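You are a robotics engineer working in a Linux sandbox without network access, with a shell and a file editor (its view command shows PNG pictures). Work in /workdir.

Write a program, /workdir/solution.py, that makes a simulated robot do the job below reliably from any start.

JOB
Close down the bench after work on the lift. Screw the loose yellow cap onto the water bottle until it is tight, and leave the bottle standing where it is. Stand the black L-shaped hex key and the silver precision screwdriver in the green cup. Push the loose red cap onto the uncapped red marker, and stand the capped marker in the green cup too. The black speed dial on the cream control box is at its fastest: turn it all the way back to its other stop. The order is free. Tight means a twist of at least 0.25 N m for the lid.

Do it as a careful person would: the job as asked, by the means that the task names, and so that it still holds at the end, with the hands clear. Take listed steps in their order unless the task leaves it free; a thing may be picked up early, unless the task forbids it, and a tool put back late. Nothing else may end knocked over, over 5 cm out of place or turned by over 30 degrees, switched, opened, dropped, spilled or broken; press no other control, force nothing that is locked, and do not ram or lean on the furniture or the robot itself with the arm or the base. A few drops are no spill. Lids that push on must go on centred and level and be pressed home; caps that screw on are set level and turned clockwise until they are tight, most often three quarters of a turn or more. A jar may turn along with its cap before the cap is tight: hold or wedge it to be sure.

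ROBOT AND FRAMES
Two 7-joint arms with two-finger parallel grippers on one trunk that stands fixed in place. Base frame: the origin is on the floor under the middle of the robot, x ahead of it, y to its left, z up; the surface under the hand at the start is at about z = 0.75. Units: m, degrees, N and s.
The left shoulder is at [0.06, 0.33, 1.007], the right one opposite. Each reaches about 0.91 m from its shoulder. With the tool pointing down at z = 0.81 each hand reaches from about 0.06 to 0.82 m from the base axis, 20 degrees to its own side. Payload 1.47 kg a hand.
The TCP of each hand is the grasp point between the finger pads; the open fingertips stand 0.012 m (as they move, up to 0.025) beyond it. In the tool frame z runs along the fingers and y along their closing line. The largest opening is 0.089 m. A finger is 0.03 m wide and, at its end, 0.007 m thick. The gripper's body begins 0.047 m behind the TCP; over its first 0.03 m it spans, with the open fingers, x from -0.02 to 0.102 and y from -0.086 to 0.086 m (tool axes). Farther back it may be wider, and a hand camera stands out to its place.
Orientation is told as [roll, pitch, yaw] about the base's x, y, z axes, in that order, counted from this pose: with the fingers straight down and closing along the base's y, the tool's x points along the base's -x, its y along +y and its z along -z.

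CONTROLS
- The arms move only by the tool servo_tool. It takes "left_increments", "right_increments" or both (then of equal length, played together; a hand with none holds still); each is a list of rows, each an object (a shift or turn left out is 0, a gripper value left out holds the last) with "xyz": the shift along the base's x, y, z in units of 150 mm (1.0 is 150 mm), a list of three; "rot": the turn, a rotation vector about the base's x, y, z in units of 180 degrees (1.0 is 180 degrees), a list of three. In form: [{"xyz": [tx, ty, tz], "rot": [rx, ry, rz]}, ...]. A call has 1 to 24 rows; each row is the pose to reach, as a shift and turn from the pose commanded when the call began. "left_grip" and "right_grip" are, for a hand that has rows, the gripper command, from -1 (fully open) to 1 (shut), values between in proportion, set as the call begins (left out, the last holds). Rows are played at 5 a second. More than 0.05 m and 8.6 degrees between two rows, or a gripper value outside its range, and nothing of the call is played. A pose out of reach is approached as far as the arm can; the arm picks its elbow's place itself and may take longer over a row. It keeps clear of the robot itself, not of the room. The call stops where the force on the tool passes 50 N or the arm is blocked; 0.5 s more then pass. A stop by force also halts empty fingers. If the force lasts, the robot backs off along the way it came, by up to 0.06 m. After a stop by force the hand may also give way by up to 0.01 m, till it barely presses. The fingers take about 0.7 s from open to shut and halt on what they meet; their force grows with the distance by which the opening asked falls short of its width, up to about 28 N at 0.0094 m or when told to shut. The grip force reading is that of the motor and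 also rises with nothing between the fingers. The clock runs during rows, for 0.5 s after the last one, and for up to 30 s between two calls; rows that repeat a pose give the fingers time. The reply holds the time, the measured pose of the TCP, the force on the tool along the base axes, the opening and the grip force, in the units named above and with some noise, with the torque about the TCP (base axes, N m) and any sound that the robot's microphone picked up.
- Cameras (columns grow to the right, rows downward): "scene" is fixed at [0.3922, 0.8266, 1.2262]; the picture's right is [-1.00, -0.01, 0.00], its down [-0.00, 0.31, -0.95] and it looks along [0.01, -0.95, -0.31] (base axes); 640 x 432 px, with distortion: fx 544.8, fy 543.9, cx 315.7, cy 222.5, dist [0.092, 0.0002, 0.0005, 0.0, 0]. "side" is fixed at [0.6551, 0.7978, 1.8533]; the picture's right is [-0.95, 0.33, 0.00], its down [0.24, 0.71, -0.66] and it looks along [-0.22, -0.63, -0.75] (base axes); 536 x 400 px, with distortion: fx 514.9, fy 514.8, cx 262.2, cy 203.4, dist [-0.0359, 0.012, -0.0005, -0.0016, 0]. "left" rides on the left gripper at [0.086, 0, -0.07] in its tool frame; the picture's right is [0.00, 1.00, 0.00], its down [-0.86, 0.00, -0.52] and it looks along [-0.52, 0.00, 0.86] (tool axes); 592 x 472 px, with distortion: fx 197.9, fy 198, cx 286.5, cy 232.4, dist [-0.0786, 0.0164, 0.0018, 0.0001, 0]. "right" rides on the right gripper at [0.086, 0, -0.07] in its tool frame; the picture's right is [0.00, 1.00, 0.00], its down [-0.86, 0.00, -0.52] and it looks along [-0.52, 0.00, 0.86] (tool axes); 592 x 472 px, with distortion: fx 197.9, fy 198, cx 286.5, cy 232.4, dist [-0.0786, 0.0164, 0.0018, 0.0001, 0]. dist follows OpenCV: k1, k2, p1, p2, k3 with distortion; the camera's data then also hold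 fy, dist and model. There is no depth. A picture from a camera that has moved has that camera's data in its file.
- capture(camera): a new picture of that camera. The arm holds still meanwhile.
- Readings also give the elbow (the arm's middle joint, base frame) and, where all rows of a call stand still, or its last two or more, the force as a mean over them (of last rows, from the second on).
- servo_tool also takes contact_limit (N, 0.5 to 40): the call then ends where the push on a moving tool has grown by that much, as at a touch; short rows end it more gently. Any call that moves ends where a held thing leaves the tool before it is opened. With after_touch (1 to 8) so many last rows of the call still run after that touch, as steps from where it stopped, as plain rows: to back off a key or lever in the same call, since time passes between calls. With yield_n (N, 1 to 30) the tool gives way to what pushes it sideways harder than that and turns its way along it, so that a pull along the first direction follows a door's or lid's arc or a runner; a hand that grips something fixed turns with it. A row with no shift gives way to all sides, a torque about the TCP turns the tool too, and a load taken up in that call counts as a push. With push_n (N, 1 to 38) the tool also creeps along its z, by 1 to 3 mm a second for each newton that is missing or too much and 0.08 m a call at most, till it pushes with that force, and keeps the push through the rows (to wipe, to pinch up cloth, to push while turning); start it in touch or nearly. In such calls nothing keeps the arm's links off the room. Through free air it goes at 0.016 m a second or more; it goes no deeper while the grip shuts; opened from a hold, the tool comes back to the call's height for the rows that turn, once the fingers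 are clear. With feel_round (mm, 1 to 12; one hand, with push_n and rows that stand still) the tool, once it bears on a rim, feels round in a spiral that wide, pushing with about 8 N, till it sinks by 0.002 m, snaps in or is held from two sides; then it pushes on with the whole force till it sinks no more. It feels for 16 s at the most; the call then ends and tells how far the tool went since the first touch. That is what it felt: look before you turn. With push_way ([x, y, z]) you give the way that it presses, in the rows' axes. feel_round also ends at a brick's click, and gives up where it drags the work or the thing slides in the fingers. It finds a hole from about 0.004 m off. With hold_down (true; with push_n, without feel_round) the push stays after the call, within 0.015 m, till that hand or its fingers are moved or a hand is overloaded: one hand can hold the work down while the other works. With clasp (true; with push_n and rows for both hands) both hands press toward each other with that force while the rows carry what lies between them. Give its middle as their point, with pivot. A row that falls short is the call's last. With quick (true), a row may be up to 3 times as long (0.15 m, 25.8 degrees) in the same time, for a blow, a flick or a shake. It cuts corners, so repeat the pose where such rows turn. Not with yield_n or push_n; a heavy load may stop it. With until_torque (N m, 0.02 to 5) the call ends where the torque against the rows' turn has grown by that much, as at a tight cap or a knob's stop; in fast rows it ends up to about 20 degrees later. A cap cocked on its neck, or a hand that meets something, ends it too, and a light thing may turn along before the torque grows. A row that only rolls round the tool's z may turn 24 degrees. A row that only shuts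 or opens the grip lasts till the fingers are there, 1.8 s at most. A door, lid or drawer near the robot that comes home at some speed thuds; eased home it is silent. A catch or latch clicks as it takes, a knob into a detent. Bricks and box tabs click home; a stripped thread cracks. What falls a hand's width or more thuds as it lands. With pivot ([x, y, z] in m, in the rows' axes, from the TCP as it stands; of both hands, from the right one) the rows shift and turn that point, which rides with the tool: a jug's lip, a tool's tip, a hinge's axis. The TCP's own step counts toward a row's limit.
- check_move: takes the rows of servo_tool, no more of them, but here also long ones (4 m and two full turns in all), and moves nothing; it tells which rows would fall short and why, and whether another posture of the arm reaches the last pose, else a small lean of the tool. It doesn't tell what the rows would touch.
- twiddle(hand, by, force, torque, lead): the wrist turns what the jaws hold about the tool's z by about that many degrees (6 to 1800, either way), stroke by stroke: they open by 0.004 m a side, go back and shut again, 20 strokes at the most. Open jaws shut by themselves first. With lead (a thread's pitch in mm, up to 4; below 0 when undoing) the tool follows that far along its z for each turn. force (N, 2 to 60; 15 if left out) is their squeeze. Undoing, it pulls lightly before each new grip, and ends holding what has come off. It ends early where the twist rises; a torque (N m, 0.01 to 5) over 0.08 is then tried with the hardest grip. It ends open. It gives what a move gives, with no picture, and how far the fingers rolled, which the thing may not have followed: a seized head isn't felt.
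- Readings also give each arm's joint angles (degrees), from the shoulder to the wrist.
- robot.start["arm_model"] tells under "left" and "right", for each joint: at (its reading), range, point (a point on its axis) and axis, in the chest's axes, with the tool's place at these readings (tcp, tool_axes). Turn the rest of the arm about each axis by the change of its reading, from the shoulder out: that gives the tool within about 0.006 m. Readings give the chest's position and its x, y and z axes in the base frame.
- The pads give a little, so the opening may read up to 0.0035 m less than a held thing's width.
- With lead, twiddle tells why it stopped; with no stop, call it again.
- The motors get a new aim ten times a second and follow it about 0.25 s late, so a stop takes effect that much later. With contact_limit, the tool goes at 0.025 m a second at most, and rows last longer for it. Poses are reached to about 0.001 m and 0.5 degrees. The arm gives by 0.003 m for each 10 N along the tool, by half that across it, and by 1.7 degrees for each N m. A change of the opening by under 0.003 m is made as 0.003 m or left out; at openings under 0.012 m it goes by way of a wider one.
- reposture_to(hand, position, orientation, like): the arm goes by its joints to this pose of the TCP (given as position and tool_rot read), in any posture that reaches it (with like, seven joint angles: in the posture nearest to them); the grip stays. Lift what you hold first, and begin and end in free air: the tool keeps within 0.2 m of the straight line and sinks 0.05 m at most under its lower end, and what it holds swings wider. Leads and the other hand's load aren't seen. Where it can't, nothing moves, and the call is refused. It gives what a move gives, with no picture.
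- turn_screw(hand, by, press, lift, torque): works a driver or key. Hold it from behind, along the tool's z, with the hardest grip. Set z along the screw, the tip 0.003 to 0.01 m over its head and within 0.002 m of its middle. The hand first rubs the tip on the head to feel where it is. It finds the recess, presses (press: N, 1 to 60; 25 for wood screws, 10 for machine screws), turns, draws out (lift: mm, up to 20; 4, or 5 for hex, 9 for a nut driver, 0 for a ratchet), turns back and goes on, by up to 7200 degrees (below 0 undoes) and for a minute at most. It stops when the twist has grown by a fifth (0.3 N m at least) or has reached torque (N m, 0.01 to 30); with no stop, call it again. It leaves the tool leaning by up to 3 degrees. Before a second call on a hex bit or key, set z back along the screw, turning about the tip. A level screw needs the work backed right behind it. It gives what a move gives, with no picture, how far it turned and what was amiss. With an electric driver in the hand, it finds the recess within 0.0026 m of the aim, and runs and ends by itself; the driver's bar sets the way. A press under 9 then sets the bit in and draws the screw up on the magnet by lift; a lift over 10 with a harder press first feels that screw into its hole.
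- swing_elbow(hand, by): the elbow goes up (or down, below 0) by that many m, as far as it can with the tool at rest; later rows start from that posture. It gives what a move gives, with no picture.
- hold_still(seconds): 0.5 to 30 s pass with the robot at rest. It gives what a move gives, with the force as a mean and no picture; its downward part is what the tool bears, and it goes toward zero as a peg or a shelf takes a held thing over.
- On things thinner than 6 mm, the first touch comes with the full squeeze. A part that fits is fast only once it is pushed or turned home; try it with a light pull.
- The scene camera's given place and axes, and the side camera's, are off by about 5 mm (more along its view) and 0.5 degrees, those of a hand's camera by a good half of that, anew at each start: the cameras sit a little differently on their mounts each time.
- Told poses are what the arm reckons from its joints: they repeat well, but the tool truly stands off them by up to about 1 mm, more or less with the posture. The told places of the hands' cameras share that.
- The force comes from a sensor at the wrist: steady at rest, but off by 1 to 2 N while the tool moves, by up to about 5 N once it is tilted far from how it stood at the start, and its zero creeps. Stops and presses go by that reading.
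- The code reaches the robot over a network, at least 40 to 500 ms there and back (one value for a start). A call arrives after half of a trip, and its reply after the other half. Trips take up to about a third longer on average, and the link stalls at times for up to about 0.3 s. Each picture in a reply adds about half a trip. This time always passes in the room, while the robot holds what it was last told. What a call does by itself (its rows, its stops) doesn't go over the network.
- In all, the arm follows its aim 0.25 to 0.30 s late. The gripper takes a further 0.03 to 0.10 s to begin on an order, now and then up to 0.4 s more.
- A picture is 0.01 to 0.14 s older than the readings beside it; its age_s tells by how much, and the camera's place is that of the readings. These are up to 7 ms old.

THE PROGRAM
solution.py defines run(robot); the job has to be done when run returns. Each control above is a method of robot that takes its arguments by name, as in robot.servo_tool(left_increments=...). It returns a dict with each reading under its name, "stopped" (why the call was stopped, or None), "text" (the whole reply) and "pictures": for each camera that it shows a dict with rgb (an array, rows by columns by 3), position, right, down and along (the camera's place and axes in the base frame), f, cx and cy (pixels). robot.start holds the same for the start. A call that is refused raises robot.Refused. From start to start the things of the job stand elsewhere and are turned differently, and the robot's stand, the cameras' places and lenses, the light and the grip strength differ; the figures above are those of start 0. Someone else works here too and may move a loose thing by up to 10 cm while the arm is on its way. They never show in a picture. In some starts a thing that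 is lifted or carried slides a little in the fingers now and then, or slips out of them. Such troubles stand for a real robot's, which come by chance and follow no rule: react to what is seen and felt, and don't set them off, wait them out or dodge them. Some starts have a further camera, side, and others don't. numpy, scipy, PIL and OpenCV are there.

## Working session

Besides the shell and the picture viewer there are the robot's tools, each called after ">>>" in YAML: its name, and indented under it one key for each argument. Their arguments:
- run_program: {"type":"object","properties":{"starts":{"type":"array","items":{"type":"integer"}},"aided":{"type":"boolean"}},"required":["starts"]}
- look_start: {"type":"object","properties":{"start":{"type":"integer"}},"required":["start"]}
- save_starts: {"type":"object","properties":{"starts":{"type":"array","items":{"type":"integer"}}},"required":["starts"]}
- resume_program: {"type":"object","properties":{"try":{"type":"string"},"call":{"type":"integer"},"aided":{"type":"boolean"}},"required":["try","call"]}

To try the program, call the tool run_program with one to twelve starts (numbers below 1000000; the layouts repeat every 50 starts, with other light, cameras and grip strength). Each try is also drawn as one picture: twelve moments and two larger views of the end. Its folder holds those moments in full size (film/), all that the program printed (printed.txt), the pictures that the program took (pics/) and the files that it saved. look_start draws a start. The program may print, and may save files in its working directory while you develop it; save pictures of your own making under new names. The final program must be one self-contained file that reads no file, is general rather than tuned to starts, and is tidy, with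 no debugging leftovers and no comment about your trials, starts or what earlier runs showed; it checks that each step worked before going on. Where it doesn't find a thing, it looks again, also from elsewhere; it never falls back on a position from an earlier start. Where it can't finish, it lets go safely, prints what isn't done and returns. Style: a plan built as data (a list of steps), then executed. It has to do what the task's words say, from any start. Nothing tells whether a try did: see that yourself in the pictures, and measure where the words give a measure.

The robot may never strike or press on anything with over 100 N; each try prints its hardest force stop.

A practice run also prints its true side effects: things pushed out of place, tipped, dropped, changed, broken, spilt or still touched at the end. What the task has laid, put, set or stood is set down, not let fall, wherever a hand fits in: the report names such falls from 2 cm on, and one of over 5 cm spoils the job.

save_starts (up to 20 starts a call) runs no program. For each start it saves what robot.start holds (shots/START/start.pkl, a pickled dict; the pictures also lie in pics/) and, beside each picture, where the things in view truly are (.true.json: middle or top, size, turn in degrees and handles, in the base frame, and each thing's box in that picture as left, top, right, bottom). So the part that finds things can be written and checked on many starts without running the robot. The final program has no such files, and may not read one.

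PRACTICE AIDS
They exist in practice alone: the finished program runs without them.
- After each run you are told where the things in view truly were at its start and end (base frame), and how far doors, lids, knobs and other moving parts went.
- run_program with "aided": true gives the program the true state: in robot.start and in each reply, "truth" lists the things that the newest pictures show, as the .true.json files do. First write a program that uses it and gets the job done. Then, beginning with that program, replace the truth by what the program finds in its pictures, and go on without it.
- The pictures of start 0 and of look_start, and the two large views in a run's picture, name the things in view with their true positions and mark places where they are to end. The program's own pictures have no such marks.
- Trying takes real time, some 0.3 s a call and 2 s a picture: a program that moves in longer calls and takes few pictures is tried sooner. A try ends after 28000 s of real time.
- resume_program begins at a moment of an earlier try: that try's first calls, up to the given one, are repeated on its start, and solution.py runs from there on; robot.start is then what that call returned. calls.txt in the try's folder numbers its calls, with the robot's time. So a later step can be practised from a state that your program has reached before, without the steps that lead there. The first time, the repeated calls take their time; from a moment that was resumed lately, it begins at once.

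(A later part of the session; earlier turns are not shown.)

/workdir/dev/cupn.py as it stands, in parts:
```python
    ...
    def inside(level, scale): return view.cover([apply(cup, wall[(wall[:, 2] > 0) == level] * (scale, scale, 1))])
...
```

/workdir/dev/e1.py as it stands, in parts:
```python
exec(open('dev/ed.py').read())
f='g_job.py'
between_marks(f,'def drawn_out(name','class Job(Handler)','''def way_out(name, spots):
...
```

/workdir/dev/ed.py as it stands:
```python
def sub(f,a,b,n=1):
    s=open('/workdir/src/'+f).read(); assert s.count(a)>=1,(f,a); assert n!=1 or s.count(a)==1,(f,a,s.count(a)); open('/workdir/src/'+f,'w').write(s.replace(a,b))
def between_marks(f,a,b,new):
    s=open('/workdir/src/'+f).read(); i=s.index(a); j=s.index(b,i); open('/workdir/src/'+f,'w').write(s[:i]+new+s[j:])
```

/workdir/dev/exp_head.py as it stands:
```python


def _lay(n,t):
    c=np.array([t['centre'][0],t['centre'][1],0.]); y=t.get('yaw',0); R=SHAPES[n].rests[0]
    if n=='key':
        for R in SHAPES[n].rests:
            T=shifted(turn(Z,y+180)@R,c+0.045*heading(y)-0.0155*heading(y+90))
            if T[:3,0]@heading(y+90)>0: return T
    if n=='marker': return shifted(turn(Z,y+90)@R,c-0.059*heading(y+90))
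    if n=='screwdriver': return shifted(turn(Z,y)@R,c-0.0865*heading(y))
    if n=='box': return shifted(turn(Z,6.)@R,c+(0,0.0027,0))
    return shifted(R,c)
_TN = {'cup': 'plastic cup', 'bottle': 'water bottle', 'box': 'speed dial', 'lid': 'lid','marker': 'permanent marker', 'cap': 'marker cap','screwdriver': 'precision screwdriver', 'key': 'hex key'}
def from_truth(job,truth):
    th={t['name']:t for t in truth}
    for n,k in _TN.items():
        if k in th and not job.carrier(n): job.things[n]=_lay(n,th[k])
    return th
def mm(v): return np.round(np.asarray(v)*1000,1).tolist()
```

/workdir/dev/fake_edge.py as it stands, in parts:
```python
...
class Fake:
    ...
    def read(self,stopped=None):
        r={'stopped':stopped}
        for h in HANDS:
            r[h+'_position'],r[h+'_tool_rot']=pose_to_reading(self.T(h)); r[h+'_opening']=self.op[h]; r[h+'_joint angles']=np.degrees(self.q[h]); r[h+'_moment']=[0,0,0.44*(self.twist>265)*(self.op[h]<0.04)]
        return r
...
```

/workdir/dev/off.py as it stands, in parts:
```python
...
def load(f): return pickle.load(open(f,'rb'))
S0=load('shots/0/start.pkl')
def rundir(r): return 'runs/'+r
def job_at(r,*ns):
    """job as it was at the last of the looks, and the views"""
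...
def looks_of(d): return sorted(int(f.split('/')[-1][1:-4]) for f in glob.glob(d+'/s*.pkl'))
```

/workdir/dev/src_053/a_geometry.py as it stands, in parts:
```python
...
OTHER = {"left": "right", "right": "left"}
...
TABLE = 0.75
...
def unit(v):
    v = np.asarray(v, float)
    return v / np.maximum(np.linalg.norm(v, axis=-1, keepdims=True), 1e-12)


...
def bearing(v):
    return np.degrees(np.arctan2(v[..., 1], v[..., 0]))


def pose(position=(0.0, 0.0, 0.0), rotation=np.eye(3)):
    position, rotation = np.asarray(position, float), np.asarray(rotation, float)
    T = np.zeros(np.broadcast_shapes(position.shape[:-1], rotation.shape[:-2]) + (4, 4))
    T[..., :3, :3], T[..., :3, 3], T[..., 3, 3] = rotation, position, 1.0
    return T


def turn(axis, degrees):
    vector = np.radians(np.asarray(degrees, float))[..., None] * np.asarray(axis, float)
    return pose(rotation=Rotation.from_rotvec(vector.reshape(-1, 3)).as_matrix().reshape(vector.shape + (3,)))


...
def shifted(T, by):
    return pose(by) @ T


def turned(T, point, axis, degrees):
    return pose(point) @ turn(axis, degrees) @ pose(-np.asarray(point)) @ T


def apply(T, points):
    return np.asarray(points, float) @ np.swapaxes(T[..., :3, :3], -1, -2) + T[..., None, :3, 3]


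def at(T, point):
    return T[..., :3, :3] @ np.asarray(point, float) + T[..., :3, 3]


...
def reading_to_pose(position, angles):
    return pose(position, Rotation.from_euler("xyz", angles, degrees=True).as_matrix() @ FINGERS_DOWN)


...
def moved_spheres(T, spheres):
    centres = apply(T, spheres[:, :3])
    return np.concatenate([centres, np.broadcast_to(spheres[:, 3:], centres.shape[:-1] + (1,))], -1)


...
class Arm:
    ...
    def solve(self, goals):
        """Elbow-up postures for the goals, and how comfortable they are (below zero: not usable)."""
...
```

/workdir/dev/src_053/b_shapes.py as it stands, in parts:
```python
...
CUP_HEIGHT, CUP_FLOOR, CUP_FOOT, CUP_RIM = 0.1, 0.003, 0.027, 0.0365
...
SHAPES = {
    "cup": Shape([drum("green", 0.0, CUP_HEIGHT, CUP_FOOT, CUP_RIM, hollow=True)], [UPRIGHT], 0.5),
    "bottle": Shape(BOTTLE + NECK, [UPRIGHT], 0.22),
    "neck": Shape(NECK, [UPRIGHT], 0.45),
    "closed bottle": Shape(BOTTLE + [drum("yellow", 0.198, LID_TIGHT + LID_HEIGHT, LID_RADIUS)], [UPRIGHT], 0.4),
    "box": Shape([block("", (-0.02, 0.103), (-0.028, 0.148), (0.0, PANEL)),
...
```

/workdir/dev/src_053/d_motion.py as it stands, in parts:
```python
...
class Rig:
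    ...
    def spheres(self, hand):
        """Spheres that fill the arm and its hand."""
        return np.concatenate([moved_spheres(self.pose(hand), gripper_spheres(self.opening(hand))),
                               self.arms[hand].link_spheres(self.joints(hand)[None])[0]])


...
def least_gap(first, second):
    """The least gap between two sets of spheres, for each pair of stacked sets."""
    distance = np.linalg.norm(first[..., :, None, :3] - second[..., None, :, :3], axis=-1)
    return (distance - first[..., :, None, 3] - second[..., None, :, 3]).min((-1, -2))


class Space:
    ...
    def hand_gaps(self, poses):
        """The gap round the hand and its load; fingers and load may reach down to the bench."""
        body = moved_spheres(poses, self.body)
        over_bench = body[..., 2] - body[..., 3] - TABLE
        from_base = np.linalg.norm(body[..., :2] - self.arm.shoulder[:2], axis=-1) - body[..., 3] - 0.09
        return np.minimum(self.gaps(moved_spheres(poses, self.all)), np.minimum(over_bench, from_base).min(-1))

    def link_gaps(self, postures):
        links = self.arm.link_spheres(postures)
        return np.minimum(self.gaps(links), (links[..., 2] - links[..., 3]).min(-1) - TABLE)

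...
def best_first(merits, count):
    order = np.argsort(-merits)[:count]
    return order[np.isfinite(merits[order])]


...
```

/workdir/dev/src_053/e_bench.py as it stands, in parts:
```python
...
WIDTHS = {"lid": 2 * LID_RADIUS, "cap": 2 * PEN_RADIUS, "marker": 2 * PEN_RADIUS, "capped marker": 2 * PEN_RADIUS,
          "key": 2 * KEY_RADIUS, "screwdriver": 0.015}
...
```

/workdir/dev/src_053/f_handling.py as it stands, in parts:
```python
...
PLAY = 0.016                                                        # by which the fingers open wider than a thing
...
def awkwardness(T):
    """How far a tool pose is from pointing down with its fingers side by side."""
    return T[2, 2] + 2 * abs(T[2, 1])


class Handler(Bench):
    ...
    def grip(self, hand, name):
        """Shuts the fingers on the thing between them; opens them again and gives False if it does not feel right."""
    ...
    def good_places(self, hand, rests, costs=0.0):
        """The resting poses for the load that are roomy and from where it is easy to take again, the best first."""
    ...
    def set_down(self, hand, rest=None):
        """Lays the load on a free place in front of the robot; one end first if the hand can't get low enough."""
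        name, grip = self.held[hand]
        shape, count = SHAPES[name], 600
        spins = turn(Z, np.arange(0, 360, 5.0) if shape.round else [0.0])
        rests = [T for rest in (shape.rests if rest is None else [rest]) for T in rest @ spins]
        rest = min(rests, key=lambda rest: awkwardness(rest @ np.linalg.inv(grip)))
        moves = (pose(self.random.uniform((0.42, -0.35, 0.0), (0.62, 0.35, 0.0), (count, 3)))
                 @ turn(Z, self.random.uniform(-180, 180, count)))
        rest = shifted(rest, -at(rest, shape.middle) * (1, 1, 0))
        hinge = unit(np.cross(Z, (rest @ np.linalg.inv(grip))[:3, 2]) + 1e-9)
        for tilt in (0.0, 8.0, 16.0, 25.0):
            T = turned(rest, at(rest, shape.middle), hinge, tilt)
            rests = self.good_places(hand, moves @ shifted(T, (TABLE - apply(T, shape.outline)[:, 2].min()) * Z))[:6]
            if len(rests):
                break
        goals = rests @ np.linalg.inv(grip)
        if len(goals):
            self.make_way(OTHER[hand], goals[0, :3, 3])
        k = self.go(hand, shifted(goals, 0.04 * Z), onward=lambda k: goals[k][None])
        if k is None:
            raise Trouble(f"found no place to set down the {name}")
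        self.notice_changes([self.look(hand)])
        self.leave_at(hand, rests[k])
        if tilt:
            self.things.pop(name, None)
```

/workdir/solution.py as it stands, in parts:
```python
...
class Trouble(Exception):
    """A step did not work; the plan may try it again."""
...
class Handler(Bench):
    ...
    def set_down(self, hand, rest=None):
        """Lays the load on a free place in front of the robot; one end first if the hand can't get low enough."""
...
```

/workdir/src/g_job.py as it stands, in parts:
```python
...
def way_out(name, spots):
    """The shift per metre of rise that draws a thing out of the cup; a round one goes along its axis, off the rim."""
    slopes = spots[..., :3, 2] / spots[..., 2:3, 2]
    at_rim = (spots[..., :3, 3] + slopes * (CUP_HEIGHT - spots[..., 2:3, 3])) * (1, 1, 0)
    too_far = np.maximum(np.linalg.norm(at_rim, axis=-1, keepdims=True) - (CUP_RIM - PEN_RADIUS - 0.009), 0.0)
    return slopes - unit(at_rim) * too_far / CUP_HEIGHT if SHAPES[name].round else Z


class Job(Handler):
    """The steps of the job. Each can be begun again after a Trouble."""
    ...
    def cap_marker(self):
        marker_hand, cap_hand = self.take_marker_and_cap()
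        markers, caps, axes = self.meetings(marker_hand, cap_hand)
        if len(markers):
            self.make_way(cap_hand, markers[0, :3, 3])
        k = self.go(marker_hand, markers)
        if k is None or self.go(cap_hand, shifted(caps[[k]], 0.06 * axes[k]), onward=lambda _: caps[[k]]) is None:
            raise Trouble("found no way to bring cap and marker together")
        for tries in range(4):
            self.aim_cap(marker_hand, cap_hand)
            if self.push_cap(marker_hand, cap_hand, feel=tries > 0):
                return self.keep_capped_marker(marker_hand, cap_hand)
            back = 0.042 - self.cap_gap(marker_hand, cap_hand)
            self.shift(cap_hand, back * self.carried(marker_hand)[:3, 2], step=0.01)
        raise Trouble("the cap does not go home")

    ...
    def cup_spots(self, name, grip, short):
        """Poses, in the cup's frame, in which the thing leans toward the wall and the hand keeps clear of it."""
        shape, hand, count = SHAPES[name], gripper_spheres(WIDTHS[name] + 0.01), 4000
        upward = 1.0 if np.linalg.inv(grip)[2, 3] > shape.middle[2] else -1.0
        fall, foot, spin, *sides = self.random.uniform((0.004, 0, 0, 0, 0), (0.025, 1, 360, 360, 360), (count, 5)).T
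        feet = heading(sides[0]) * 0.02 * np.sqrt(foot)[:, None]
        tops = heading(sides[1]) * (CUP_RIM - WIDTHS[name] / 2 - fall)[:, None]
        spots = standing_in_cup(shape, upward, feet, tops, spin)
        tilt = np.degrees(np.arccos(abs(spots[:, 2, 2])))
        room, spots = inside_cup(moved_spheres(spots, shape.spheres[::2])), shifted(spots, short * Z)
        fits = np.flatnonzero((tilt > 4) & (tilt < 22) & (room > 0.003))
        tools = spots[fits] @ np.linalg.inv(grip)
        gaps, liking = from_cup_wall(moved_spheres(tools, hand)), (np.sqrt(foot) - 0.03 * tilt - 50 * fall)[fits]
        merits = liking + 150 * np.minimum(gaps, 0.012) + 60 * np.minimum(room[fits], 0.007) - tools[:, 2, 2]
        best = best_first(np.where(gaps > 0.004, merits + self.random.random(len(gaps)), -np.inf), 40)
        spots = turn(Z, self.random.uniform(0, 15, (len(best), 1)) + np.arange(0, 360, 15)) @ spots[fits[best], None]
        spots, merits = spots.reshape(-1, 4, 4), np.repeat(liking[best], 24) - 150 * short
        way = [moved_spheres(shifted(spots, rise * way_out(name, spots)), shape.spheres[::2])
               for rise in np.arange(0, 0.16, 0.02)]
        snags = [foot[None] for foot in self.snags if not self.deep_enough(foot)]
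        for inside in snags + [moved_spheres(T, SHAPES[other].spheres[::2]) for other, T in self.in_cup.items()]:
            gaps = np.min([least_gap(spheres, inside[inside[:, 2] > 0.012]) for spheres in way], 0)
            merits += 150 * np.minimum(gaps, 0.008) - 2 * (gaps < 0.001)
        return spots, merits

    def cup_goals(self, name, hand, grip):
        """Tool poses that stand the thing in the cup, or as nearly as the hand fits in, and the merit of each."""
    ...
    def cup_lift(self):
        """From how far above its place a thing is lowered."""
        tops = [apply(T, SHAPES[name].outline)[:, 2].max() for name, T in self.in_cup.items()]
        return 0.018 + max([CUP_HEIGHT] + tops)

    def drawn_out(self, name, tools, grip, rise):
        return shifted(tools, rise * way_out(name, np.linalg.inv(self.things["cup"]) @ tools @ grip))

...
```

```bash
cd /workdir; cat > dev/q44.py <<'E'
exec(open('dev/off.py').read())
job,_=job_at('059_start1040',228); hand='right'; name,grip=job.held[hand]; sh=SHAPES[name]; cup=job.things['cup']
print(grip.round(3), bearing(cup[:3,0]))
c=job.clutter; d=np.linalg.norm(c[:,:2]-cup[:2,3],axis=1); print('clutter near',(d<0.1).sum(), c[d<0.1].max(0) if (d<0.1).any() else '')
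space=job.space(hand,['marker','cap',name,'left'],WIDTHS[name]+0.01,loaded=False,doubt=0.0)
for short in (0,0.01):
    spots,merits=job.cup_spots(name,grip,short); goals=cup@spots@np.linalg.inv(grip)
    way=[moved_spheres(shifted(spots,r*way_out(name,spots)),sh.spheres[::2]) for r in np.arange(0,0.19,0.01)]
    s=moved_spheres(job.in_cup['screwdriver'],SHAPES['screwdriver'].spheres); g=np.min([least_gap(w,s[s[:,2]>0.012]) for w in way],0)
    hg=space.hand_gaps(goals); post,comf=space.arm.solve(goals); lg=space.link_gaps(post); m=space.merits(goals); m2=space.merits(job.drawn_out(name,goals,grip,job.cup_lift()))
    for lab,k in (('all',g>-1),('clear',g>0.001)):
        print(short,lab,k.sum(),'hand',(k&(hg>0.004)).sum(),'reach',(k&(comf>0)).sum(),'links',(k&(comf>0)&(lg>0.015)).sum(),'all3',(k&np.isfinite(m)).sum(),'hover',(k&np.isfinite(m+m2)).sum())
    side=(bearing(-goals[:,:3,2])-bearing((spots[:,:3,3])*(1,1,0))+180)%360-180
    print(np.sort(side[::24]).round())
    print('reachable hand sides',np.unique((bearing(-goals[np.isfinite(m+m2),:3,2])/15).round())*15)
E
python3 dev/q44.py
```

```text
[[-0.656 -0.117  0.745 -0.023]
 [ 0.175 -0.985  0.     0.   ]
 [ 0.734  0.13   0.667  0.01 ]
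 [ 0.     0.     0.     1.   ]] 0.0
clutter near 0 
0 all 960 hand 71 reach 416 links 416 all3 51 hover 43
0 clear 402 hand 13 reach 103 links 103 all3 0 hover 0
[-178. -177. -176. -174. -174. -173. -172. -170. -169. -167. -165. -164.
 -164. -162. -159. -157. -157. -155. -153.  149.  155.  158.  160.  160.
  161.  162.  164.  164.  165.  166.  166.  169.  170.  171.  171.  172.
  174.  174.  174.  175.]
reachable hand sides [-180. -165. -150.  150.  165.  180.]
0.01 all 960 hand 149 reach 397 links 397 all3 48 hover 34
0.01 clear 440 hand 56 reach 125 links 125 all3 9 hover 8
[-175. -174. -170. -167. -161. -155. -155. -151. -145. -144. -127. -123.
  -97.   88.  105.  131.  131.  133.  135.  135.  136.  137.  140.  140.
  141.  143.  144.  146.  149.  149.  151.  152.  161.  164.  164.  165.
  166.  174.  175.  179.]
reachable hand sides [-180. -165. -150. -135. -120.  -75.  -60.  150.  165.  180.]
```

```bash
cd /workdir; cat > dev/mkcases.py <<'E'
exec(open('dev/off.py').read())
cases=[]
for d in sorted(glob.glob('runs/04[4-9]_*')+glob.glob('runs/05[0-9]_*')):
    last=None
    for n in looks_of(d):
        if n in (0,900): continue
        x=load(d+'/s%03d.pkl'%n); j=x['job']
        for h,(name,grip) in j['held'].items():
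            if 'cup' in j['things'] and name in ('capped marker','screwdriver','key'):
                T=reading_to_pose(x['state'][h+'_position'],x['state'][h+'_tool_rot'])
                if np.linalg.norm((T@grip@pose(SHAPES[name].middle))[:2,3]-j['things']['cup'][:2,3])<0.08 and T[2,3]>0.95 and (last is None or last[0]!=name or np.abs(last[1]-grip).max()>0.1):
                    last=name,grip; cases.append((d[5:],n,h,name))
pickle.dump(cases,open('dev/cases2.pkl','wb')); print(len(cases),sum(c[3]=='capped marker' for c in cases))
E
python3 dev/mkcases.py
cat > dev/q46.py <<'E'
exec(open('dev/off.py').read())
from multiprocessing import Pool
cases=[c for c in load('dev/cases2.pkl') if c[3]==sys.argv[1]]
def one(c):
    r,n,hand,name=c; x=load(rundir(r)+'/s%03d.pkl'%n)
    class R: start={**S0,**x['state']}
    job=Job(R); job.__dict__.update(x['job']); job.snags=[]; grip=job.held[hand][1]; sh=SHAPES[name]; cup=job.things['cup']; t=time.process_time()
    goals,merits=job.cup_goals(name,hand,grip); t=time.process_time()-t; ok=best_first(merits,1)
    if not len(ok): return r,n,-99,0,0,0,0,0,t,0
    spots=np.linalg.inv(cup)@goals[ok]@grip
    way=[moved_spheres(shifted(spots,r*way_out(name,spots)),sh.spheres[::2]) for r in np.arange(0,0.19,0.01)]
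    g={'screwdriver':[.05],'key':[.05]}
    for o,T in job.in_cup.items():
        s=moved_spheres(T,SHAPES[o].spheres); g[o]=np.min([least_gap(w,s[s[:,2]>0.012]) for w in way],0)
    space=job.space(hand,['marker','cap',name,OTHER[hand]],WIDTHS[name]+0.01,loaded=False,doubt=0.0)
    return r,n,merits[ok[0]],1e3*g['screwdriver'][0],1e3*g['key'][0],1e3*space.hand_gaps(goals[ok[0]]),1e3*(apply(spots[0],sh.outline)[:,2].min()-CUP_FLOOR),np.degrees(np.arccos(abs(spots[0,2,2]))),t,np.isfinite(merits).sum()
with Pool(6) as p: res=p.map(one,cases)
for x in res:
    if x[3]<1 or x[4]<-3 or x[2]<-50 or x[6]>1: print(x[0],x[1],'merit %.1f sd %.0f key %.0f hand %.0f short %.0f tilt %.0f t %.2f n %d'%x[2:])
A=np.array([x[2:] for x in res]); ok=A[:,0]>-50
print(len(A),'none',(~ok).sum(),'through sd',(A[ok,1]<0).sum(),'through key',(A[ok,2]<0).sum(),'short',(A[ok,4]>1).sum(),'merit pct',np.percentile(A[ok,0],[5,25,50,75]).round(1),'hand pct',np.percentile(A[ok,3],[5,25,50]).round(1),'tilt',np.percentile(A[ok,5],[25,50,75]).round(),'t %.2f'%A[:,6].mean())
E
nproc; OMP_NUM_THREADS=1 python3 dev/q46.py "capped marker"; OMP_NUM_THREADS=1 python3 dev/q46.py screwdriver; OMP_NUM_THREADS=1 python3 dev/q46.py key
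```

```text
2
Traceback (most recent call last):
  File "/workdir/dev/mkcases.py", line 7, in <module>
    x=load(d+'/s%03d.pkl'%n); j=x['job']
  File "<string>", line 5, in load
EOFError: Ran out of input
Traceback (most recent call last):
  File "/workdir/dev/q46.py", line 3, in <module>
    cases=[c for c in load('dev/cases2.pkl') if c[3]==sys.argv[1]]
                      ~~~~^^^^^^^^^^^^^^^^^^
  File "<string>", line 5, in load
FileNotFoundError: [Errno 2] No such file or directory: 'dev/cases2.pkl'
Traceback (most recent call last):
  File "/workdir/dev/q46.py", line 3, in <module>
    cases=[c for c in load('dev/cases2.pkl') if c[3]==sys.argv[1]]
                      ~~~~^^^^^^^^^^^^^^^^^^
  File "<string>", line 5, in load
FileNotFoundError: [Errno 2] No such file or directory: 'dev/cases2.pkl'
Traceback (most recent call last):
  File "/workdir/dev/q46.py", line 3, in <module>
    cases=[c for c in load('dev/cases2.pkl') if c[3]==sys.argv[1]]
                      ~~~~^^^^^^^^^^^^^^^^^^
  File "<string>", line 5, in load
FileNotFoundError: [Errno 2] No such file or directory: 'dev/cases2.pkl'
```

```bash
cd /workdir; rm runs/058_start1040/s*.pkl; sed -i 's/Pool(6)/Pool(2)/' dev/q46.py; python3 dev/mkcases.py;  OMP_NUM_THREADS=1 python3 dev/q46.py "capped marker"; OMP_NUM_THREADS=1 python3 dev/q46.py screwdriver; OMP_NUM_THREADS=1 python3 dev/q46.py key
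```

```text
220 74
045_start164 305 merit -1.0 sd -13 key 4 hand 6 short 0 tilt 9 t 0.59 n 89
045_start81 236 merit 2.9 sd -0 key 7 hand 16 short -0 tilt 6 t 0.57 n 515
046_start129 299 merit 3.1 sd -0 key 12 hand 14 short -0 tilt 5 t 0.59 n 592
046_start132 202 merit 1.9 sd -7 key 8 hand 13 short -0 tilt 5 t 0.83 n 253
046_start134 251 merit 2.2 sd 0 key 2 hand 16 short -0 tilt 9 t 0.93 n 649
047_start150 214 merit 3.8 sd 1 key 2 hand 11 short -0 tilt 6 t 0.55 n 462
047_start153 288 merit -1.7 sd 1 key -1 hand 5 short -0 tilt 8 t 0.42 n 21
047_start155 252 merit 2.3 sd 8 key -4 hand 14 short -0 tilt 6 t 0.61 n 480
048_start168 217 merit 2.4 sd -2 key 7 hand 14 short -0 tilt 8 t 0.89 n 605
048_start173 226 merit 4.5 sd 1 key 1 hand 14 short -0 tilt 5 t 0.51 n 572
049_start203 291 merit 1.6 sd -4 key 6 hand 11 short 0 tilt 7 t 0.74 n 278
057_start1040 55 merit 0.3 sd -2 key 3 hand 4 short -0 tilt 11 t 0.40 n 49
059_start1040 191 merit -4.3 sd -4 key -5 hand 4 short 0 tilt 9 t 0.34 n 1
059_start1040 224 merit 0.3 sd -12 key 11 hand 6 short -0 tilt 7 t 0.44 n 46
74 none 0 through sd 9 through key 4 short 0 merit pct [0.3 4.6 5.4 6. ] hand pct [ 6.1 11.9 13.9] tilt [5. 6. 8.] t 0.63
79 none 0 through sd 0 through key 0 short 0 merit pct [3.4 3.9 4.2 4.4] hand pct [4.5 6.9 8.9] tilt [6. 6. 9.] t 0.60
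045_start164 103 merit -99.0 sd 0 key 0 hand 0 short 0 tilt 0 t 0.05 n 0
045_start176 103 merit -99.0 sd 0 key 0 hand 0 short 0 tilt 0 t 0.04 n 0
046_start135 175 merit -99.0 sd 0 key 0 hand 0 short 0 tilt 0 t 0.03 n 0
047_start150 106 merit -99.0 sd 0 key 0 hand 0 short 0 tilt 0 t 0.03 n 0
047_start153 98 merit -99.0 sd 0 key 0 hand 0 short 0 tilt 0 t 0.03 n 0
047_start155 105 merit -99.0 sd 0 key 0 hand 0 short 0 tilt 0 t 0.03 n 0
048_start167 102 merit -99.0 sd 0 key 0 hand 0 short 0 tilt 0 t 0.04 n 0
048_start168 103 merit -99.0 sd 0 key 0 hand 0 short 0 tilt 0 t 0.04 n 0
048_start171 105 merit 0.9 sd 50 key 50 hand 5 short 10 tilt 14 t 0.05 n 14
67 none 8 through sd 0 through key 0 short 1 merit pct [2.7 2.9 2.9 3. ] hand pct [6.2 7.4 8.7] tilt [16. 18. 20.] t 0.35
```

```bash
cd /workdir; grep -n "KEY_RADIUS" src/b_shapes.py | head -2; python3 - <<'E'
exec(open('dev/ed.py').read())
sub('g_job.py','''        best = best_first(np.where(gaps > 0.004, merits + self.random.random(len(gaps)), -np.inf), 40)
''','''        luck, crowded = np.where(gaps > 0.004, self.random.random(len(gaps)), -np.inf), len(self.in_cup) > 1
        best = np.union1d(best_first(merits + luck, 40), best_first(luck, 80 * crowded))
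''')
sub('g_job.py','''            merits += 150 * np.minimum(gaps, 0.008) - 2 * (gaps < 0.001)
''','''            merits += 150 * np.minimum(gaps, 0.008) - (1 + 400 * inside[:, 3].max()) * (gaps < 0.001)
''')
E
OMP_NUM_THREADS=1 python3 dev/q46.py "capped marker"
```

```text
68:KEY_LENGTH, KEY_ARM, KEY_RADIUS = 0.0925, 0.0335, 0.0028
105:    "key": Shape([drum("steel", 0.003, KEY_LENGTH, KEY_RADIUS),
045_start164 305 merit -2.6 sd -10 key 6 hand 5 short -0 tilt 7 t 1.47 n 316
045_start81 236 merit 0.6 sd -0 key 7 hand 15 short -0 tilt 6 t 1.66 n 1323
046_start129 299 merit 0.8 sd -0 key 11 hand 14 short -0 tilt 5 t 1.54 n 1534
046_start134 251 merit 1.7 sd 1 key -1 hand 16 short -0 tilt 8 t 1.97 n 1740
046_start136 286 merit 4.7 sd 1 key 5 hand 12 short -0 tilt 5 t 1.51 n 475
047_start155 252 merit 3.3 sd 1 key 2 hand 10 short -0 tilt 11 t 1.98 n 1104
048_start168 217 merit 0.0 sd -2 key 8 hand 12 short -0 tilt 8 t 2.06 n 1599
049_start175 259 merit 5.1 sd 1 key 7 hand 13 short -0 tilt 5 t 2.17 n 1217
049_start203 291 merit -0.5 sd 0 key -10 hand 6 short -0 tilt 4 t 1.69 n 608
057_start1040 55 merit 0.0 sd 5 key -6 hand 4 short -0 tilt 6 t 1.11 n 171
059_start1040 191 merit -0.1 sd 1 key 1 hand 5 short 10 tilt 5 t 1.20 n 43
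74 none 0 through sd 4 through key 6 short 1 merit pct [0.  4.6 5.4 6. ] hand pct [ 5.  11.9 13.9] tilt [5. 6. 7.] t 1.55
```

```bash
cd /workdir; cp src/g_job.py /tmp/g_job_a.py; python3 - <<'E'
exec(open('dev/ed.py').read())
between_marks('g_job.py','        for short in (0.0, 0.01, 0.035)','    def cup_merit','''        found = []
        for short in (0.0, 0.01, 0.035)[:2 + any(WIDTHS[other] > WIDTHS[name] for other in self.in_cup)]:
            spots, merits = self.cup_spots(name, grip, short)
            goals = cup @ spots @ np.linalg.inv(grip)
            merits += space.merits(goals)
            usable = np.isfinite(merits)
            merits[usable] += 0.3 * space.merits(self.drawn_out(name, goals[usable], grip, self.cup_lift()))
            found.append((goals, merits))
            if merits.max(initial=-np.inf) > 1.0:
                break
        return tuple(np.concatenate(column) for column in zip(*found))

''')
E
OMP_NUM_THREADS=1 python3 dev/q46.py "capped marker"; OMP_NUM_THREADS=1 python3 dev/q46.py screwdriver
```

```text
045_start164 305 merit -1.4 sd 2 key -3 hand 5 short 10 tilt 5 t 3.77 n 818
045_start81 236 merit 0.6 sd -0 key 7 hand 15 short -0 tilt 6 t 4.24 n 2696
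046_start129 299 merit 0.8 sd -0 key 11 hand 14 short -0 tilt 5 t 4.21 n 3130
046_start134 251 merit 1.7 sd 1 key -1 hand 16 short -0 tilt 8 t 2.21 n 1740
046_start136 286 merit 4.7 sd 1 key 5 hand 12 short -0 tilt 5 t 1.47 n 475
047_start153 288 merit 1.9 sd 4 key 2 hand 5 short 10 tilt 10 t 2.54 n 266
047_start155 252 merit 3.3 sd 1 key 2 hand 10 short -0 tilt 11 t 1.95 n 1104
048_start168 217 merit 0.0 sd -2 key 8 hand 12 short -0 tilt 8 t 4.50 n 3448
049_start175 259 merit 5.1 sd 1 key 7 hand 13 short -0 tilt 5 t 1.92 n 1217
049_start203 291 merit -0.5 sd 0 key -10 hand 6 short -0 tilt 4 t 3.75 n 1223
057_start1040 55 merit 1.7 sd 5 key 1 hand 4 short 10 tilt 5 t 2.98 n 662
059_start1040 191 merit -0.1 sd 1 key 1 hand 5 short 10 tilt 5 t 1.47 n 43
059_start1040 224 merit 2.7 sd 3 key 6 hand 5 short 10 tilt 5 t 3.16 n 462
74 none 0 through sd 3 through key 4 short 5 merit pct [0.4 4.6 5.4 6. ] hand pct [ 5.1 11.9 13.9] tilt [5. 6. 7.] t 1.85
79 none 0 through sd 0 through key 0 short 0 merit pct [3.4 3.9 4.2 4.4] hand pct [4.5 6.9 8.8] tilt [6. 6. 9.] t 0.60
```

```bash
cd /workdir; cat > dev/q47.py <<'E'
exec(open('dev/off.py').read())
for z in (0.136,0.116):
  job,_=job_at('056_start1040',81); hand='left'; name,grip=job.held[hand]; grip=shifted(grip,(z-grip[2,3])*Z); job.held[hand]=name,grip
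  self=job; shape,count=SHAPES[name],600
  spins = turn(Z, np.arange(0, 360, 5.0) if shape.round else [0.0])
  rests = [T for rest in shape.rests for T in rest @ spins]
  rest = min(rests, key=lambda rest: awkwardness(rest @ np.linalg.inv(grip)))
  moves = (pose(self.random.uniform((0.42, -0.35, 0.0), (0.62, 0.35, 0.0), (count, 3))) @ turn(Z, self.random.uniform(-180, 180, count)))
  rest = shifted(rest, -at(rest, shape.middle) * (1, 1, 0)); print((rest@np.linalg.inv(grip)).round(2))
  hinge = unit(np.cross(Z, (rest @ np.linalg.inv(grip))[:3, 2]) + 1e-9)
  for tilt in (0.0, 8.0, 16.0, 25.0,33.0,40.0):
    T = turned(rest, at(rest, shape.middle), hinge, tilt); T=shifted(T, (TABLE - apply(T, shape.outline)[:, 2].min()) * Z)
    rests = self.good_places(hand, moves @ T)
    G=T@np.linalg.inv(grip); sp=job.space(hand,['right'],WIDTHS[name]+PLAY)
    print(z,tilt,len(rests),'tcp z %.3f'%G[2,3],G[:3,2].round(2),G[:3,0].round(2),'middle up %.3f'%(at(T,shape.middle)[2]-TABLE-0.009), (sp.hand_gaps(moves@G)>0.004).sum())
E
python3 dev/q47.py
```

```text
[[ 0.08  0.   -1.    0.07]
 [-0.01 -1.   -0.   -0.  ]
 [-1.    0.01 -0.08  0.76]
 [ 0.    0.    0.    1.  ]]
0.136 0.0 0 tcp z 0.760 [-1.   -0.   -0.08] [ 0.08 -0.01 -1.  ] middle up -0.000 0
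0.136 8.0 0 tcp z 0.779 [-0.98 -0.   -0.22] [ 0.22 -0.01 -0.98] middle up 0.009 0
0.136 16.0 0 tcp z 0.797 [-0.94 -0.   -0.35] [ 0.35 -0.01 -0.94] middle up 0.018 0
0.136 25.0 30 tcp z 0.817 [-0.87 -0.   -0.5 ] [ 0.5  -0.01 -0.87] middle up 0.028 318
0.136 33.0 30 tcp z 0.833 [-0.79 -0.   -0.61] [ 0.61 -0.01 -0.79] middle up 0.035 344
0.136 40.0 30 tcp z 0.845 [-0.71 -0.   -0.7 ] [ 0.7  -0.01 -0.71] middle up 0.041 384
[[ 0.08  0.   -1.    0.05]
 [-0.01 -1.   -0.   -0.  ]
 [-1.    0.01 -0.08  0.76]
 [ 0.    0.    0.    1.  ]]
0.116 0.0 0 tcp z 0.759 [-1.   -0.   -0.08] [ 0.08 -0.01 -1.  ] middle up -0.000 0
0.116 8.0 0 tcp z 0.775 [-0.98 -0.   -0.22] [ 0.22 -0.01 -0.98] middle up 0.009 0
0.116 16.0 0 tcp z 0.790 [-0.94 -0.   -0.35] [ 0.35 -0.01 -0.94] middle up 0.018 0
0.116 25.0 0 tcp z 0.807 [-0.87 -0.   -0.5 ] [ 0.5  -0.01 -0.87] middle up 0.028 0
0.116 33.0 30 tcp z 0.821 [-0.79 -0.   -0.61] [ 0.61 -0.01 -0.79] middle up 0.035 347
0.116 40.0 30 tcp z 0.831 [-0.71 -0.   -0.7 ] [ 0.7  -0.01 -0.71] middle up 0.041 361
```

```bash
cd /workdir; python3 - <<'E'
exec(open('dev/ed.py').read())
sub('f_handling.py','for tilt in (0.0, 8.0, 16.0, 25.0):','for tilt in (0.0, 8.0, 16.0, 25.0, 33.0):')
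E
cat runs/059_start1040/log.txt | cut -c1-200 | grep -v "check\|found" | sed -n 6,100p
```

```text
 27   595 in cup screwdriver sure 0.81 at [525.0, 201.0, 839.0] err [3.9, 2.9, 2.3] tilt 7/90
 27   595 in cup key sure 0.53 at [514.0, 187.0, 798.0] err [0.9, -4.3, 1.3] tilt 27/115
 27   595 cap_marker
 27   595  take marker
 29   602   close_in right marker
 30   602    refit marker at [450.0, 100.0, 759.0] err [1.4, 0.1, 0.0] dyaw 0.0
 33   606    refit marker at [450.0, 100.0, 759.0] err [0.9, -0.0, 0.0] dyaw -0.0
 36   611     . r 1 rows {'right_grip': 1.0} -> [432.2, 101.5, 781.7] op 17.5 F [0.3, 0.2, 0.4] M [-0.06, 0.08, -0.01] None  []
 38   614   lifted inward [459.0, 116.0, 852.0]
 38   614  take cap
 42   623   close_in left cap
 43   623    refit cap at [369.0, 261.0, 773.0] err [-0.5, 0.2, 0.0] tilt 0/0
 46   627    refit cap at [370.0, 261.0, 773.0] err [0.1, 0.1, 0.0] tilt 0/0
 49   632     . l 1 rows {'left_grip': 1.0} -> [369.7, 261.3, 780.3] op 19.9 F [0.4, -0.4, 0.0] M [0.04, 0.04, 0.0] None  []
 51   635   lifted inward [439.0, 249.0, 850.0]
 59   650  load marker match 0.68 at [547.0, -173.0, 884.0] err [-0.5, 0.9, 0.8] dyaw -33.6 grip [-43.6, 0.3, 12.3] [0.98, -0.01, 0.21]
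 59   650  load cap match 0.83 at [439.0, -140.0, 906.0] err [-0.1, -4.8, -1.5] dyaw -9.1 grip [-1.9, 0.4, 27.7] [0.29, -0.01, -0.96]
 59   650  cap in marker frame [-2.9, -0.3, 151.7] [0.298, 0.001, 0.954]
 62   652  cap in marker frame [1.1, 0.5, 124.7] [-0.001, 0.001, 1.0]
 65   654  cap in marker frame [-0.7, 0.4, 125.0] [-0.001, -0.001, 1.0]
 68   656  cap in marker frame [-0.6, 0.3, 124.9] [-0.001, 0.001, 1.0]
 69   657  push_cap right left
 69   657   gap 36.6
 70   660     . l 21 rows {'contact_limit': 4.0} -> [482.7, -145.1, 899.1] op 19.5 F [-0.3, -0.5, -0.8] M [-0.07, -0.13, 0.06] stopped in row 14 (left hand): the force  []
 70   660   gap 16.4
 70   660  gap 16.4
 73   662  load marker match 0.68 at [548.0, -174.0, 884.0] err [-0.7, 0.9, 2.1] dyaw -32.7 grip [-43.2, 0.4, 12.0] [0.98, -0.0, 0.21]
 73   662  load cap match 0.89 at [460.0, -142.0, 901.0] err [0.2, -4.8, -1.6] dyaw -4.4 grip [-5.0, 0.7, 25.8] [0.41, -0.01, -0.91]
 73   662  cap in marker frame [-3.8, -0.6, 131.6] [0.128, -0.008, 0.992]
 73   662  TROUBLE as they now sit in the fingers, cap and marker can't meet here
 73   662 recover
 73   662 cap_marker
 86   700  load marker match 0.77 at [484.0, -157.0, 924.0] err [-1.0, 1.4, 1.4] dyaw -149.9 grip [-43.0, -0.1, 11.7] [0.98, 0.0, 0.22]
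 86   700  load cap match 0.83 at [394.0, -91.0, 942.0] err [7.1, -1.6, -1.6] dyaw 57.3 grip [-7.5, 0.5, 24.4] [0.39, -0.01, -0.92]
 86   700  cap in marker frame [3.2, 0.5, 148.8] [0.026, 0.003, 1.0]
 89   702  cap in marker frame [-0.0, -0.1, 124.9] [0.0, -0.003, 1.0]
 90   704  push_cap right left
 90   704   gap 35.9
 91   707     . l 21 rows {'contact_limit': 4.0} -> [423.7, -114.7, 935.3] op 19.5 F [-0.9, -0.8, -0.3] M [0.0, -0.1, 0.11] stopped in row 12 (left hand): the force  []
 91   707   gap 20.9
 91   707  gap 20.9
 94   708  load marker match 0.81 at [485.0, -159.0, 923.0] err [-0.6, 1.2, 0.4] dyaw -150.0 grip [-43.7, -0.3, 12.6] [0.98, 0.0, 0.22]
 94   708  load cap match 0.79 at [409.0, -103.0, 938.0] err [5.4, -5.1, -0.0] dyaw 56.5 grip [-10.5, 0.4, 23.4] [0.36, -0.0, -0.93]
 94   708  cap in marker frame [2.6, -0.0, 131.3] [0.036, 0.013, 0.999]
 97   710  cap in marker frame [0.8, -0.2, 124.7] [-0.003, -0.002, 1.0]
100   712  cap in marker frame [-0.2, 0.8, 125.5] [-0.003, -0.002, 1.0]
103   713  cap in marker frame [-0.5, -0.2, 124.3] [-0.003, -0.002, 1.0]
104   715  push_cap right left
104   715   gap 36.0
105   718     . l 21 rows {'contact_limit': 4.0} -> [434.3, -116.4, 930.6] op 19.5 F [0.3, 0.3, -1.7] M [-0.01, -0.12, 0.13] stopped in row 16 (left hand): the force  []
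105   718   gap 12.3
105   718   gap 12.3
106   721     . l 10 rows {'push_n': 22.0, 'push_way': [0.78, -0.61, -0.13]} -> [450.2, -129.1, 926.0] op 19.5 F [-9.4, 12.0, -0.1] M [-0.12, -0.28, 0.09] None  []
107   724     . l 10 rows {'push_n': 32.0, 'push_way': [0.78, -0.61, -0.13]} -> [476.4, -145.5, 921.5] op 19.5 F [-7.4, 14.7, -0.3] M [-0.18, -0.27, 0.0] None  []
108   726     . l 6 rows {'push_n': 4.0, 'push_way': [0.78, -0.61, -0.13]} -> [473.4, -141.8, 923.0] op 19.5 F [-0.8, 10.0, -2.3] M [-0.09, -0.16, -0.04] None  []
110   726   load marker match 0.70 at [487.0, -166.0, 926.0] err [-1.0, 2.8, 3.1] dyaw -156.3 grip [-42.8, 0.1, 13.9] [0.99, -0.01, 0.16]
110   726   load cap match 0.57 at [473.0, -146.0, 925.0] err [3.3, -10.3, 2.6] dyaw 37.8 grip [-14.5, 0.5, 21.5] [0.42, -0.0, -0.91]
110   726   cap in marker frame [-7.2, -0.6, 58.5] [-0.079, -0.031, 0.996]
110   726  gap -30.5
113   729  load marker match 0.75 at [486.0, -159.0, 926.0] err [-1.2, 2.7, 2.9] dyaw -150.7 grip [-42.4, 0.0, 11.1] [0.98, -0.0, 0.21]
113   729  load cap match 0.79 at [415.0, -111.0, 942.0] err [2.7, -13.0, 3.5] dyaw 36.7 grip [-17.6, 0.2, 21.2] [0.43, 0.01, -0.9]
113   729  cap in marker frame [8.0, -0.4, 123.2] [-0.078, 0.026, 0.997]
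116   732  cap in marker frame [-0.1, -0.1, 125.8] [-0.002, 0.0, 1.0]
117   733  push_cap right left
117   733   gap 35.4
118   738   gap -2.5
118   738   gap -2.5
119   740     . l 10 rows {'push_n': 22.0, 'push_way': [0.78, -0.6, -0.14]} -> [474.8, -139.0, 923.1] op 19.5 F [-4.0, 9.0, -1.3] M [-0.08, -0.16, -0.1] None  []
120   743     . l 10 rows {'push_n': 32.0, 'push_way': [0.78, -0.6, -0.14]} -> [482.8, -150.2, 920.9] op 19.5 F [-19.7, 21.7, 4.5] M [-0.27, -0.48, -0.02] None  []
121   745     . l 6 rows {'push_n': 4.0, 'push_way': [0.78, -0.6, -0.14]} -> [475.7, -140.0, 922.7] op 19.5 F [-5.4, 9.7, -0.5] M [-0.1, -0.22, 0.07] None  []
123   745   load marker match 0.69 at [489.0, -165.0, 927.0] err [-1.0, 3.7, 4.4] dyaw -154.2 grip [-41.7, 0.2, 13.2] [0.99, -0.0, 0.15]
123   745   load cap match 0.51 at [475.0, -151.0, 927.0] err [3.4, -17.1, 5.1] dyaw 36.3 grip [-22.0, 0.9, 21.4] [0.44, 0.02, -0.9]
123   745   cap in marker frame [-4.0, -0.9, 55.1] [-0.003, -0.057, 0.998]
123   745  gap -33.9
126   748  load marker match 0.64 at [487.0, -158.0, 927.0] err [-0.2, 4.5, 3.3] dyaw -147.3 grip [-41.7, 0.8, 10.1] [0.98, 0.0, 0.19]
126   748  load cap match 0.64 at [419.0, -108.0, 944.0] err [2.7, -18.4, 5.3] dyaw 35.6 grip [-22.8, 0.8, 21.3] [0.45, 0.02, -0.89]
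126   748  cap in marker frame [5.2, 1.6, 121.5] [-0.008, -0.011, 1.0]
129   751  cap in marker frame [0.4, -0.5, 124.6] [-0.001, -0.001, 1.0]
130   752  push_cap right left
130   752   gap 35.6
131   757   gap -2.6
131   757   gap -2.6
132   760     . l 10 rows {'push_n': 22.0, 'push_way': [0.78, -0.61, -0.16]} -> [478.8, -140.5, 922.8] op 19.5 F [-11.1, 9.9, 1.8] M [-0.13, -0.27, -0.02] None  []
133   763     . l 10 rows {'push_n': 32.0, 'push_way': [0.78, -0.61, -0.16]} -> [484.1, -148.0, 921.4] op 19.5 F [-22.1, 19.0, 5.6] M [-0.27, -0.48, -0.08] None  []
134   765     . l 6 rows {'push_n': 4.0, 'push_way': [0.78, -0.61, -0.16]} -> [477.3, -138.0, 923.4] op 19.5 F [-8.1, 6.8, 0.1] M [-0.08, -0.31, 0.09] None  []
136   765   load marker match 0.65 at [490.0, -164.0, 927.0] err [-1.3, 3.5, 4.3] dyaw -149.9 grip [-41.4, 0.3, 12.8] [0.99, 0.0, 0.15]
136   765   load cap match 0.64 at [468.0, -142.0, 929.0] err [-5.9, -10.3, 5.9] dyaw 15.1 grip [-24.9, 0.4, 4.9] [0.79, 0.02, -0.62]
136   765   cap in marker frame [5.5, -2.7, 68.1] [-0.424, 0.017, 0.906]
136   765  gap -20.9
137   768  TROUBLE the cap does not go home
137   768 recover
137   768 cap_marker
145   781  load marker match 0.82 at [527.0, -248.0, 979.0] err [0.2, 1.5, 2.3] tilt 68/66 grip [-43.0, 0.3, 13.1] [0.98, -0.0, 0.18]
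145   781  load cap match 0.84 at [488.0, -150.0, 1026.0] err [-8.7, -8.6, -7.1] tilt 67/85 grip [-26.9, 0.1, 0.5] [0.76, 0.02, -0.65]
145   781  cap in marker frame [3.6, 2.5, 152.0] [0.03, 0.015, 0.999]
```

```bash
cd /workdir; python3 - <<'E'
exec(open('dev/ed.py').read())
sub('g_job.py','''        raise Trouble("the cap does not go home")''','''        self.set_down(cap_hand)
        raise Trouble("the cap does not go home")''')
E
./build.sh; cp solution.py dev/final_candidate_4.py; diff dev/final_candidate_3.py solution.py; awk 'length>120' solution.py | wc -l; python3 -m pyflakes solution.py 2>&1 | head; (time OMP_NUM_THREADS=1 timeout 400 python3 dev/fake.py "[2,40]") 2>&1 | tail -12
```

```text
1732c1732
<         for tilt in (0.0, 8.0, 16.0, 25.0):
---
>         for tilt in (0.0, 8.0, 16.0, 25.0, 33.0):
2150,2152c2150,2154
<         if "snap" not in self.rig.heard:
<             self.look_at_cap(marker_hand, cap_hand, afresh=True)
<         return "snap" in self.rig.heard or self.cap_gap(marker_hand, cap_hand) < 0.0
---
>         if "snap" in self.rig.heard:
>             return True
>         marker, cap = self.look_at_cap(marker_hand, cap_hand, afresh=True)
>         *aside, along = (np.linalg.inv(marker) @ cap)[:3, 3]
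>         return np.linalg.norm(aside) < 0.004 and along < BARREL_END
2178a2181
>         self.set_down(cap_hand)
2201a2205,2208
>     def deep_enough(self, foot):
>         """Whether a thing with this lowest sphere stands in the cup; after snags it may rest on what lies in there."""
>         return foot[2] - foot[3] < CUP_FLOOR + min(0.016 + 0.005 * len(self.snags), 0.027)
> 
2216c2223,2224
<         best = best_first(np.where(gaps > 0.004, merits + self.random.random(len(gaps)), -np.inf), 40)
---
>         luck, crowded = np.where(gaps > 0.004, self.random.random(len(gaps)), -np.inf), len(self.in_cup) > 1
>         best = np.union1d(best_first(merits + luck, 40), best_first(luck, 80 * crowded))
2221c2229,2230
<         for inside in self.snags + [moved_spheres(T, SHAPES[other].spheres[::2]) for other, T in self.in_cup.items()]:
---
>         snags = [foot[None] for foot in self.snags if not self.deep_enough(foot)]
>         for inside in snags + [moved_spheres(T, SHAPES[other].spheres[::2]) for other, T in self.in_cup.items()]:
2223c2232
<             merits += 150 * np.minimum(gaps, 0.008) - 2 * (gaps < 0.001)
---
>             merits += 150 * np.minimum(gaps, 0.008) - (1 + 400 * inside[:, 3].max()) * (gaps < 0.001)
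2230a2240
>         found = []
2237c2247,2248
<             if np.isfinite(merits).any():
---
>             found.append((goals, merits))
>             if merits.max(initial=-np.inf) > 1.0:
2239c2250
<         return goals, merits
---
>         return tuple(np.concatenate(column) for column in zip(*found))
2304c2315
<             arrived = foot[2] - foot[3] < CUP_FLOOR + 0.016 or self.rig.pose(hand)[2, 3] < goal[2, 3] + 0.002
---
>             arrived = self.deep_enough(foot) or self.rig.pose(hand)[2, 3] < goal[2, 3] + 0.002
2310c2321
<             self.snags += [] if arrived else [foot[None]]
---
>             self.snags += [] if arrived else [foot]
0
python3.13: No module named pyflakes
2 63s 125c 1240r 2j lid:r0/40 in-33 hold:l-140 + dial:l20,0 dial:r35,10 key:l47/31 in-13 cup:l29/9 scre:l36/36 in-15 cup:l48/11 mark:r11/38 in+13 cap:l0/38 in+14 cup:l5/14
40 54s 142c 1388r 2j lid:r0/40 in-33 hold:l28 + dial:l20,0 key:l1/35 SLID key:r41/21 in-13 cup:r35/8 scre:r42/34 in+13 cup:r43/9 mark:r9/16 in+10 cap:l0/33 in+13 cup:l4/13

real	1m58.444s
user	1m57.276s
sys	0m1.128s
```

```bash
cd /workdir; OMP_NUM_THREADS=1 python3 dev/q46.py key | tail -3; cmp solution.py dev/final_candidate_4.py && echo plain
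```

```text
048_start168 103 merit -99.0 sd 0 key 0 hand 0 short 0 tilt 0 t 0.04 n 0
048_start171 105 merit 0.9 sd 50 key 50 hand 5 short 10 tilt 14 t 0.08 n 14
67 none 8 through sd 0 through key 0 short 1 merit pct [2.7 2.9 2.9 3. ] hand pct [6.2 7.1 8.7] tilt [16. 19. 20.] t 0.43
plain
```

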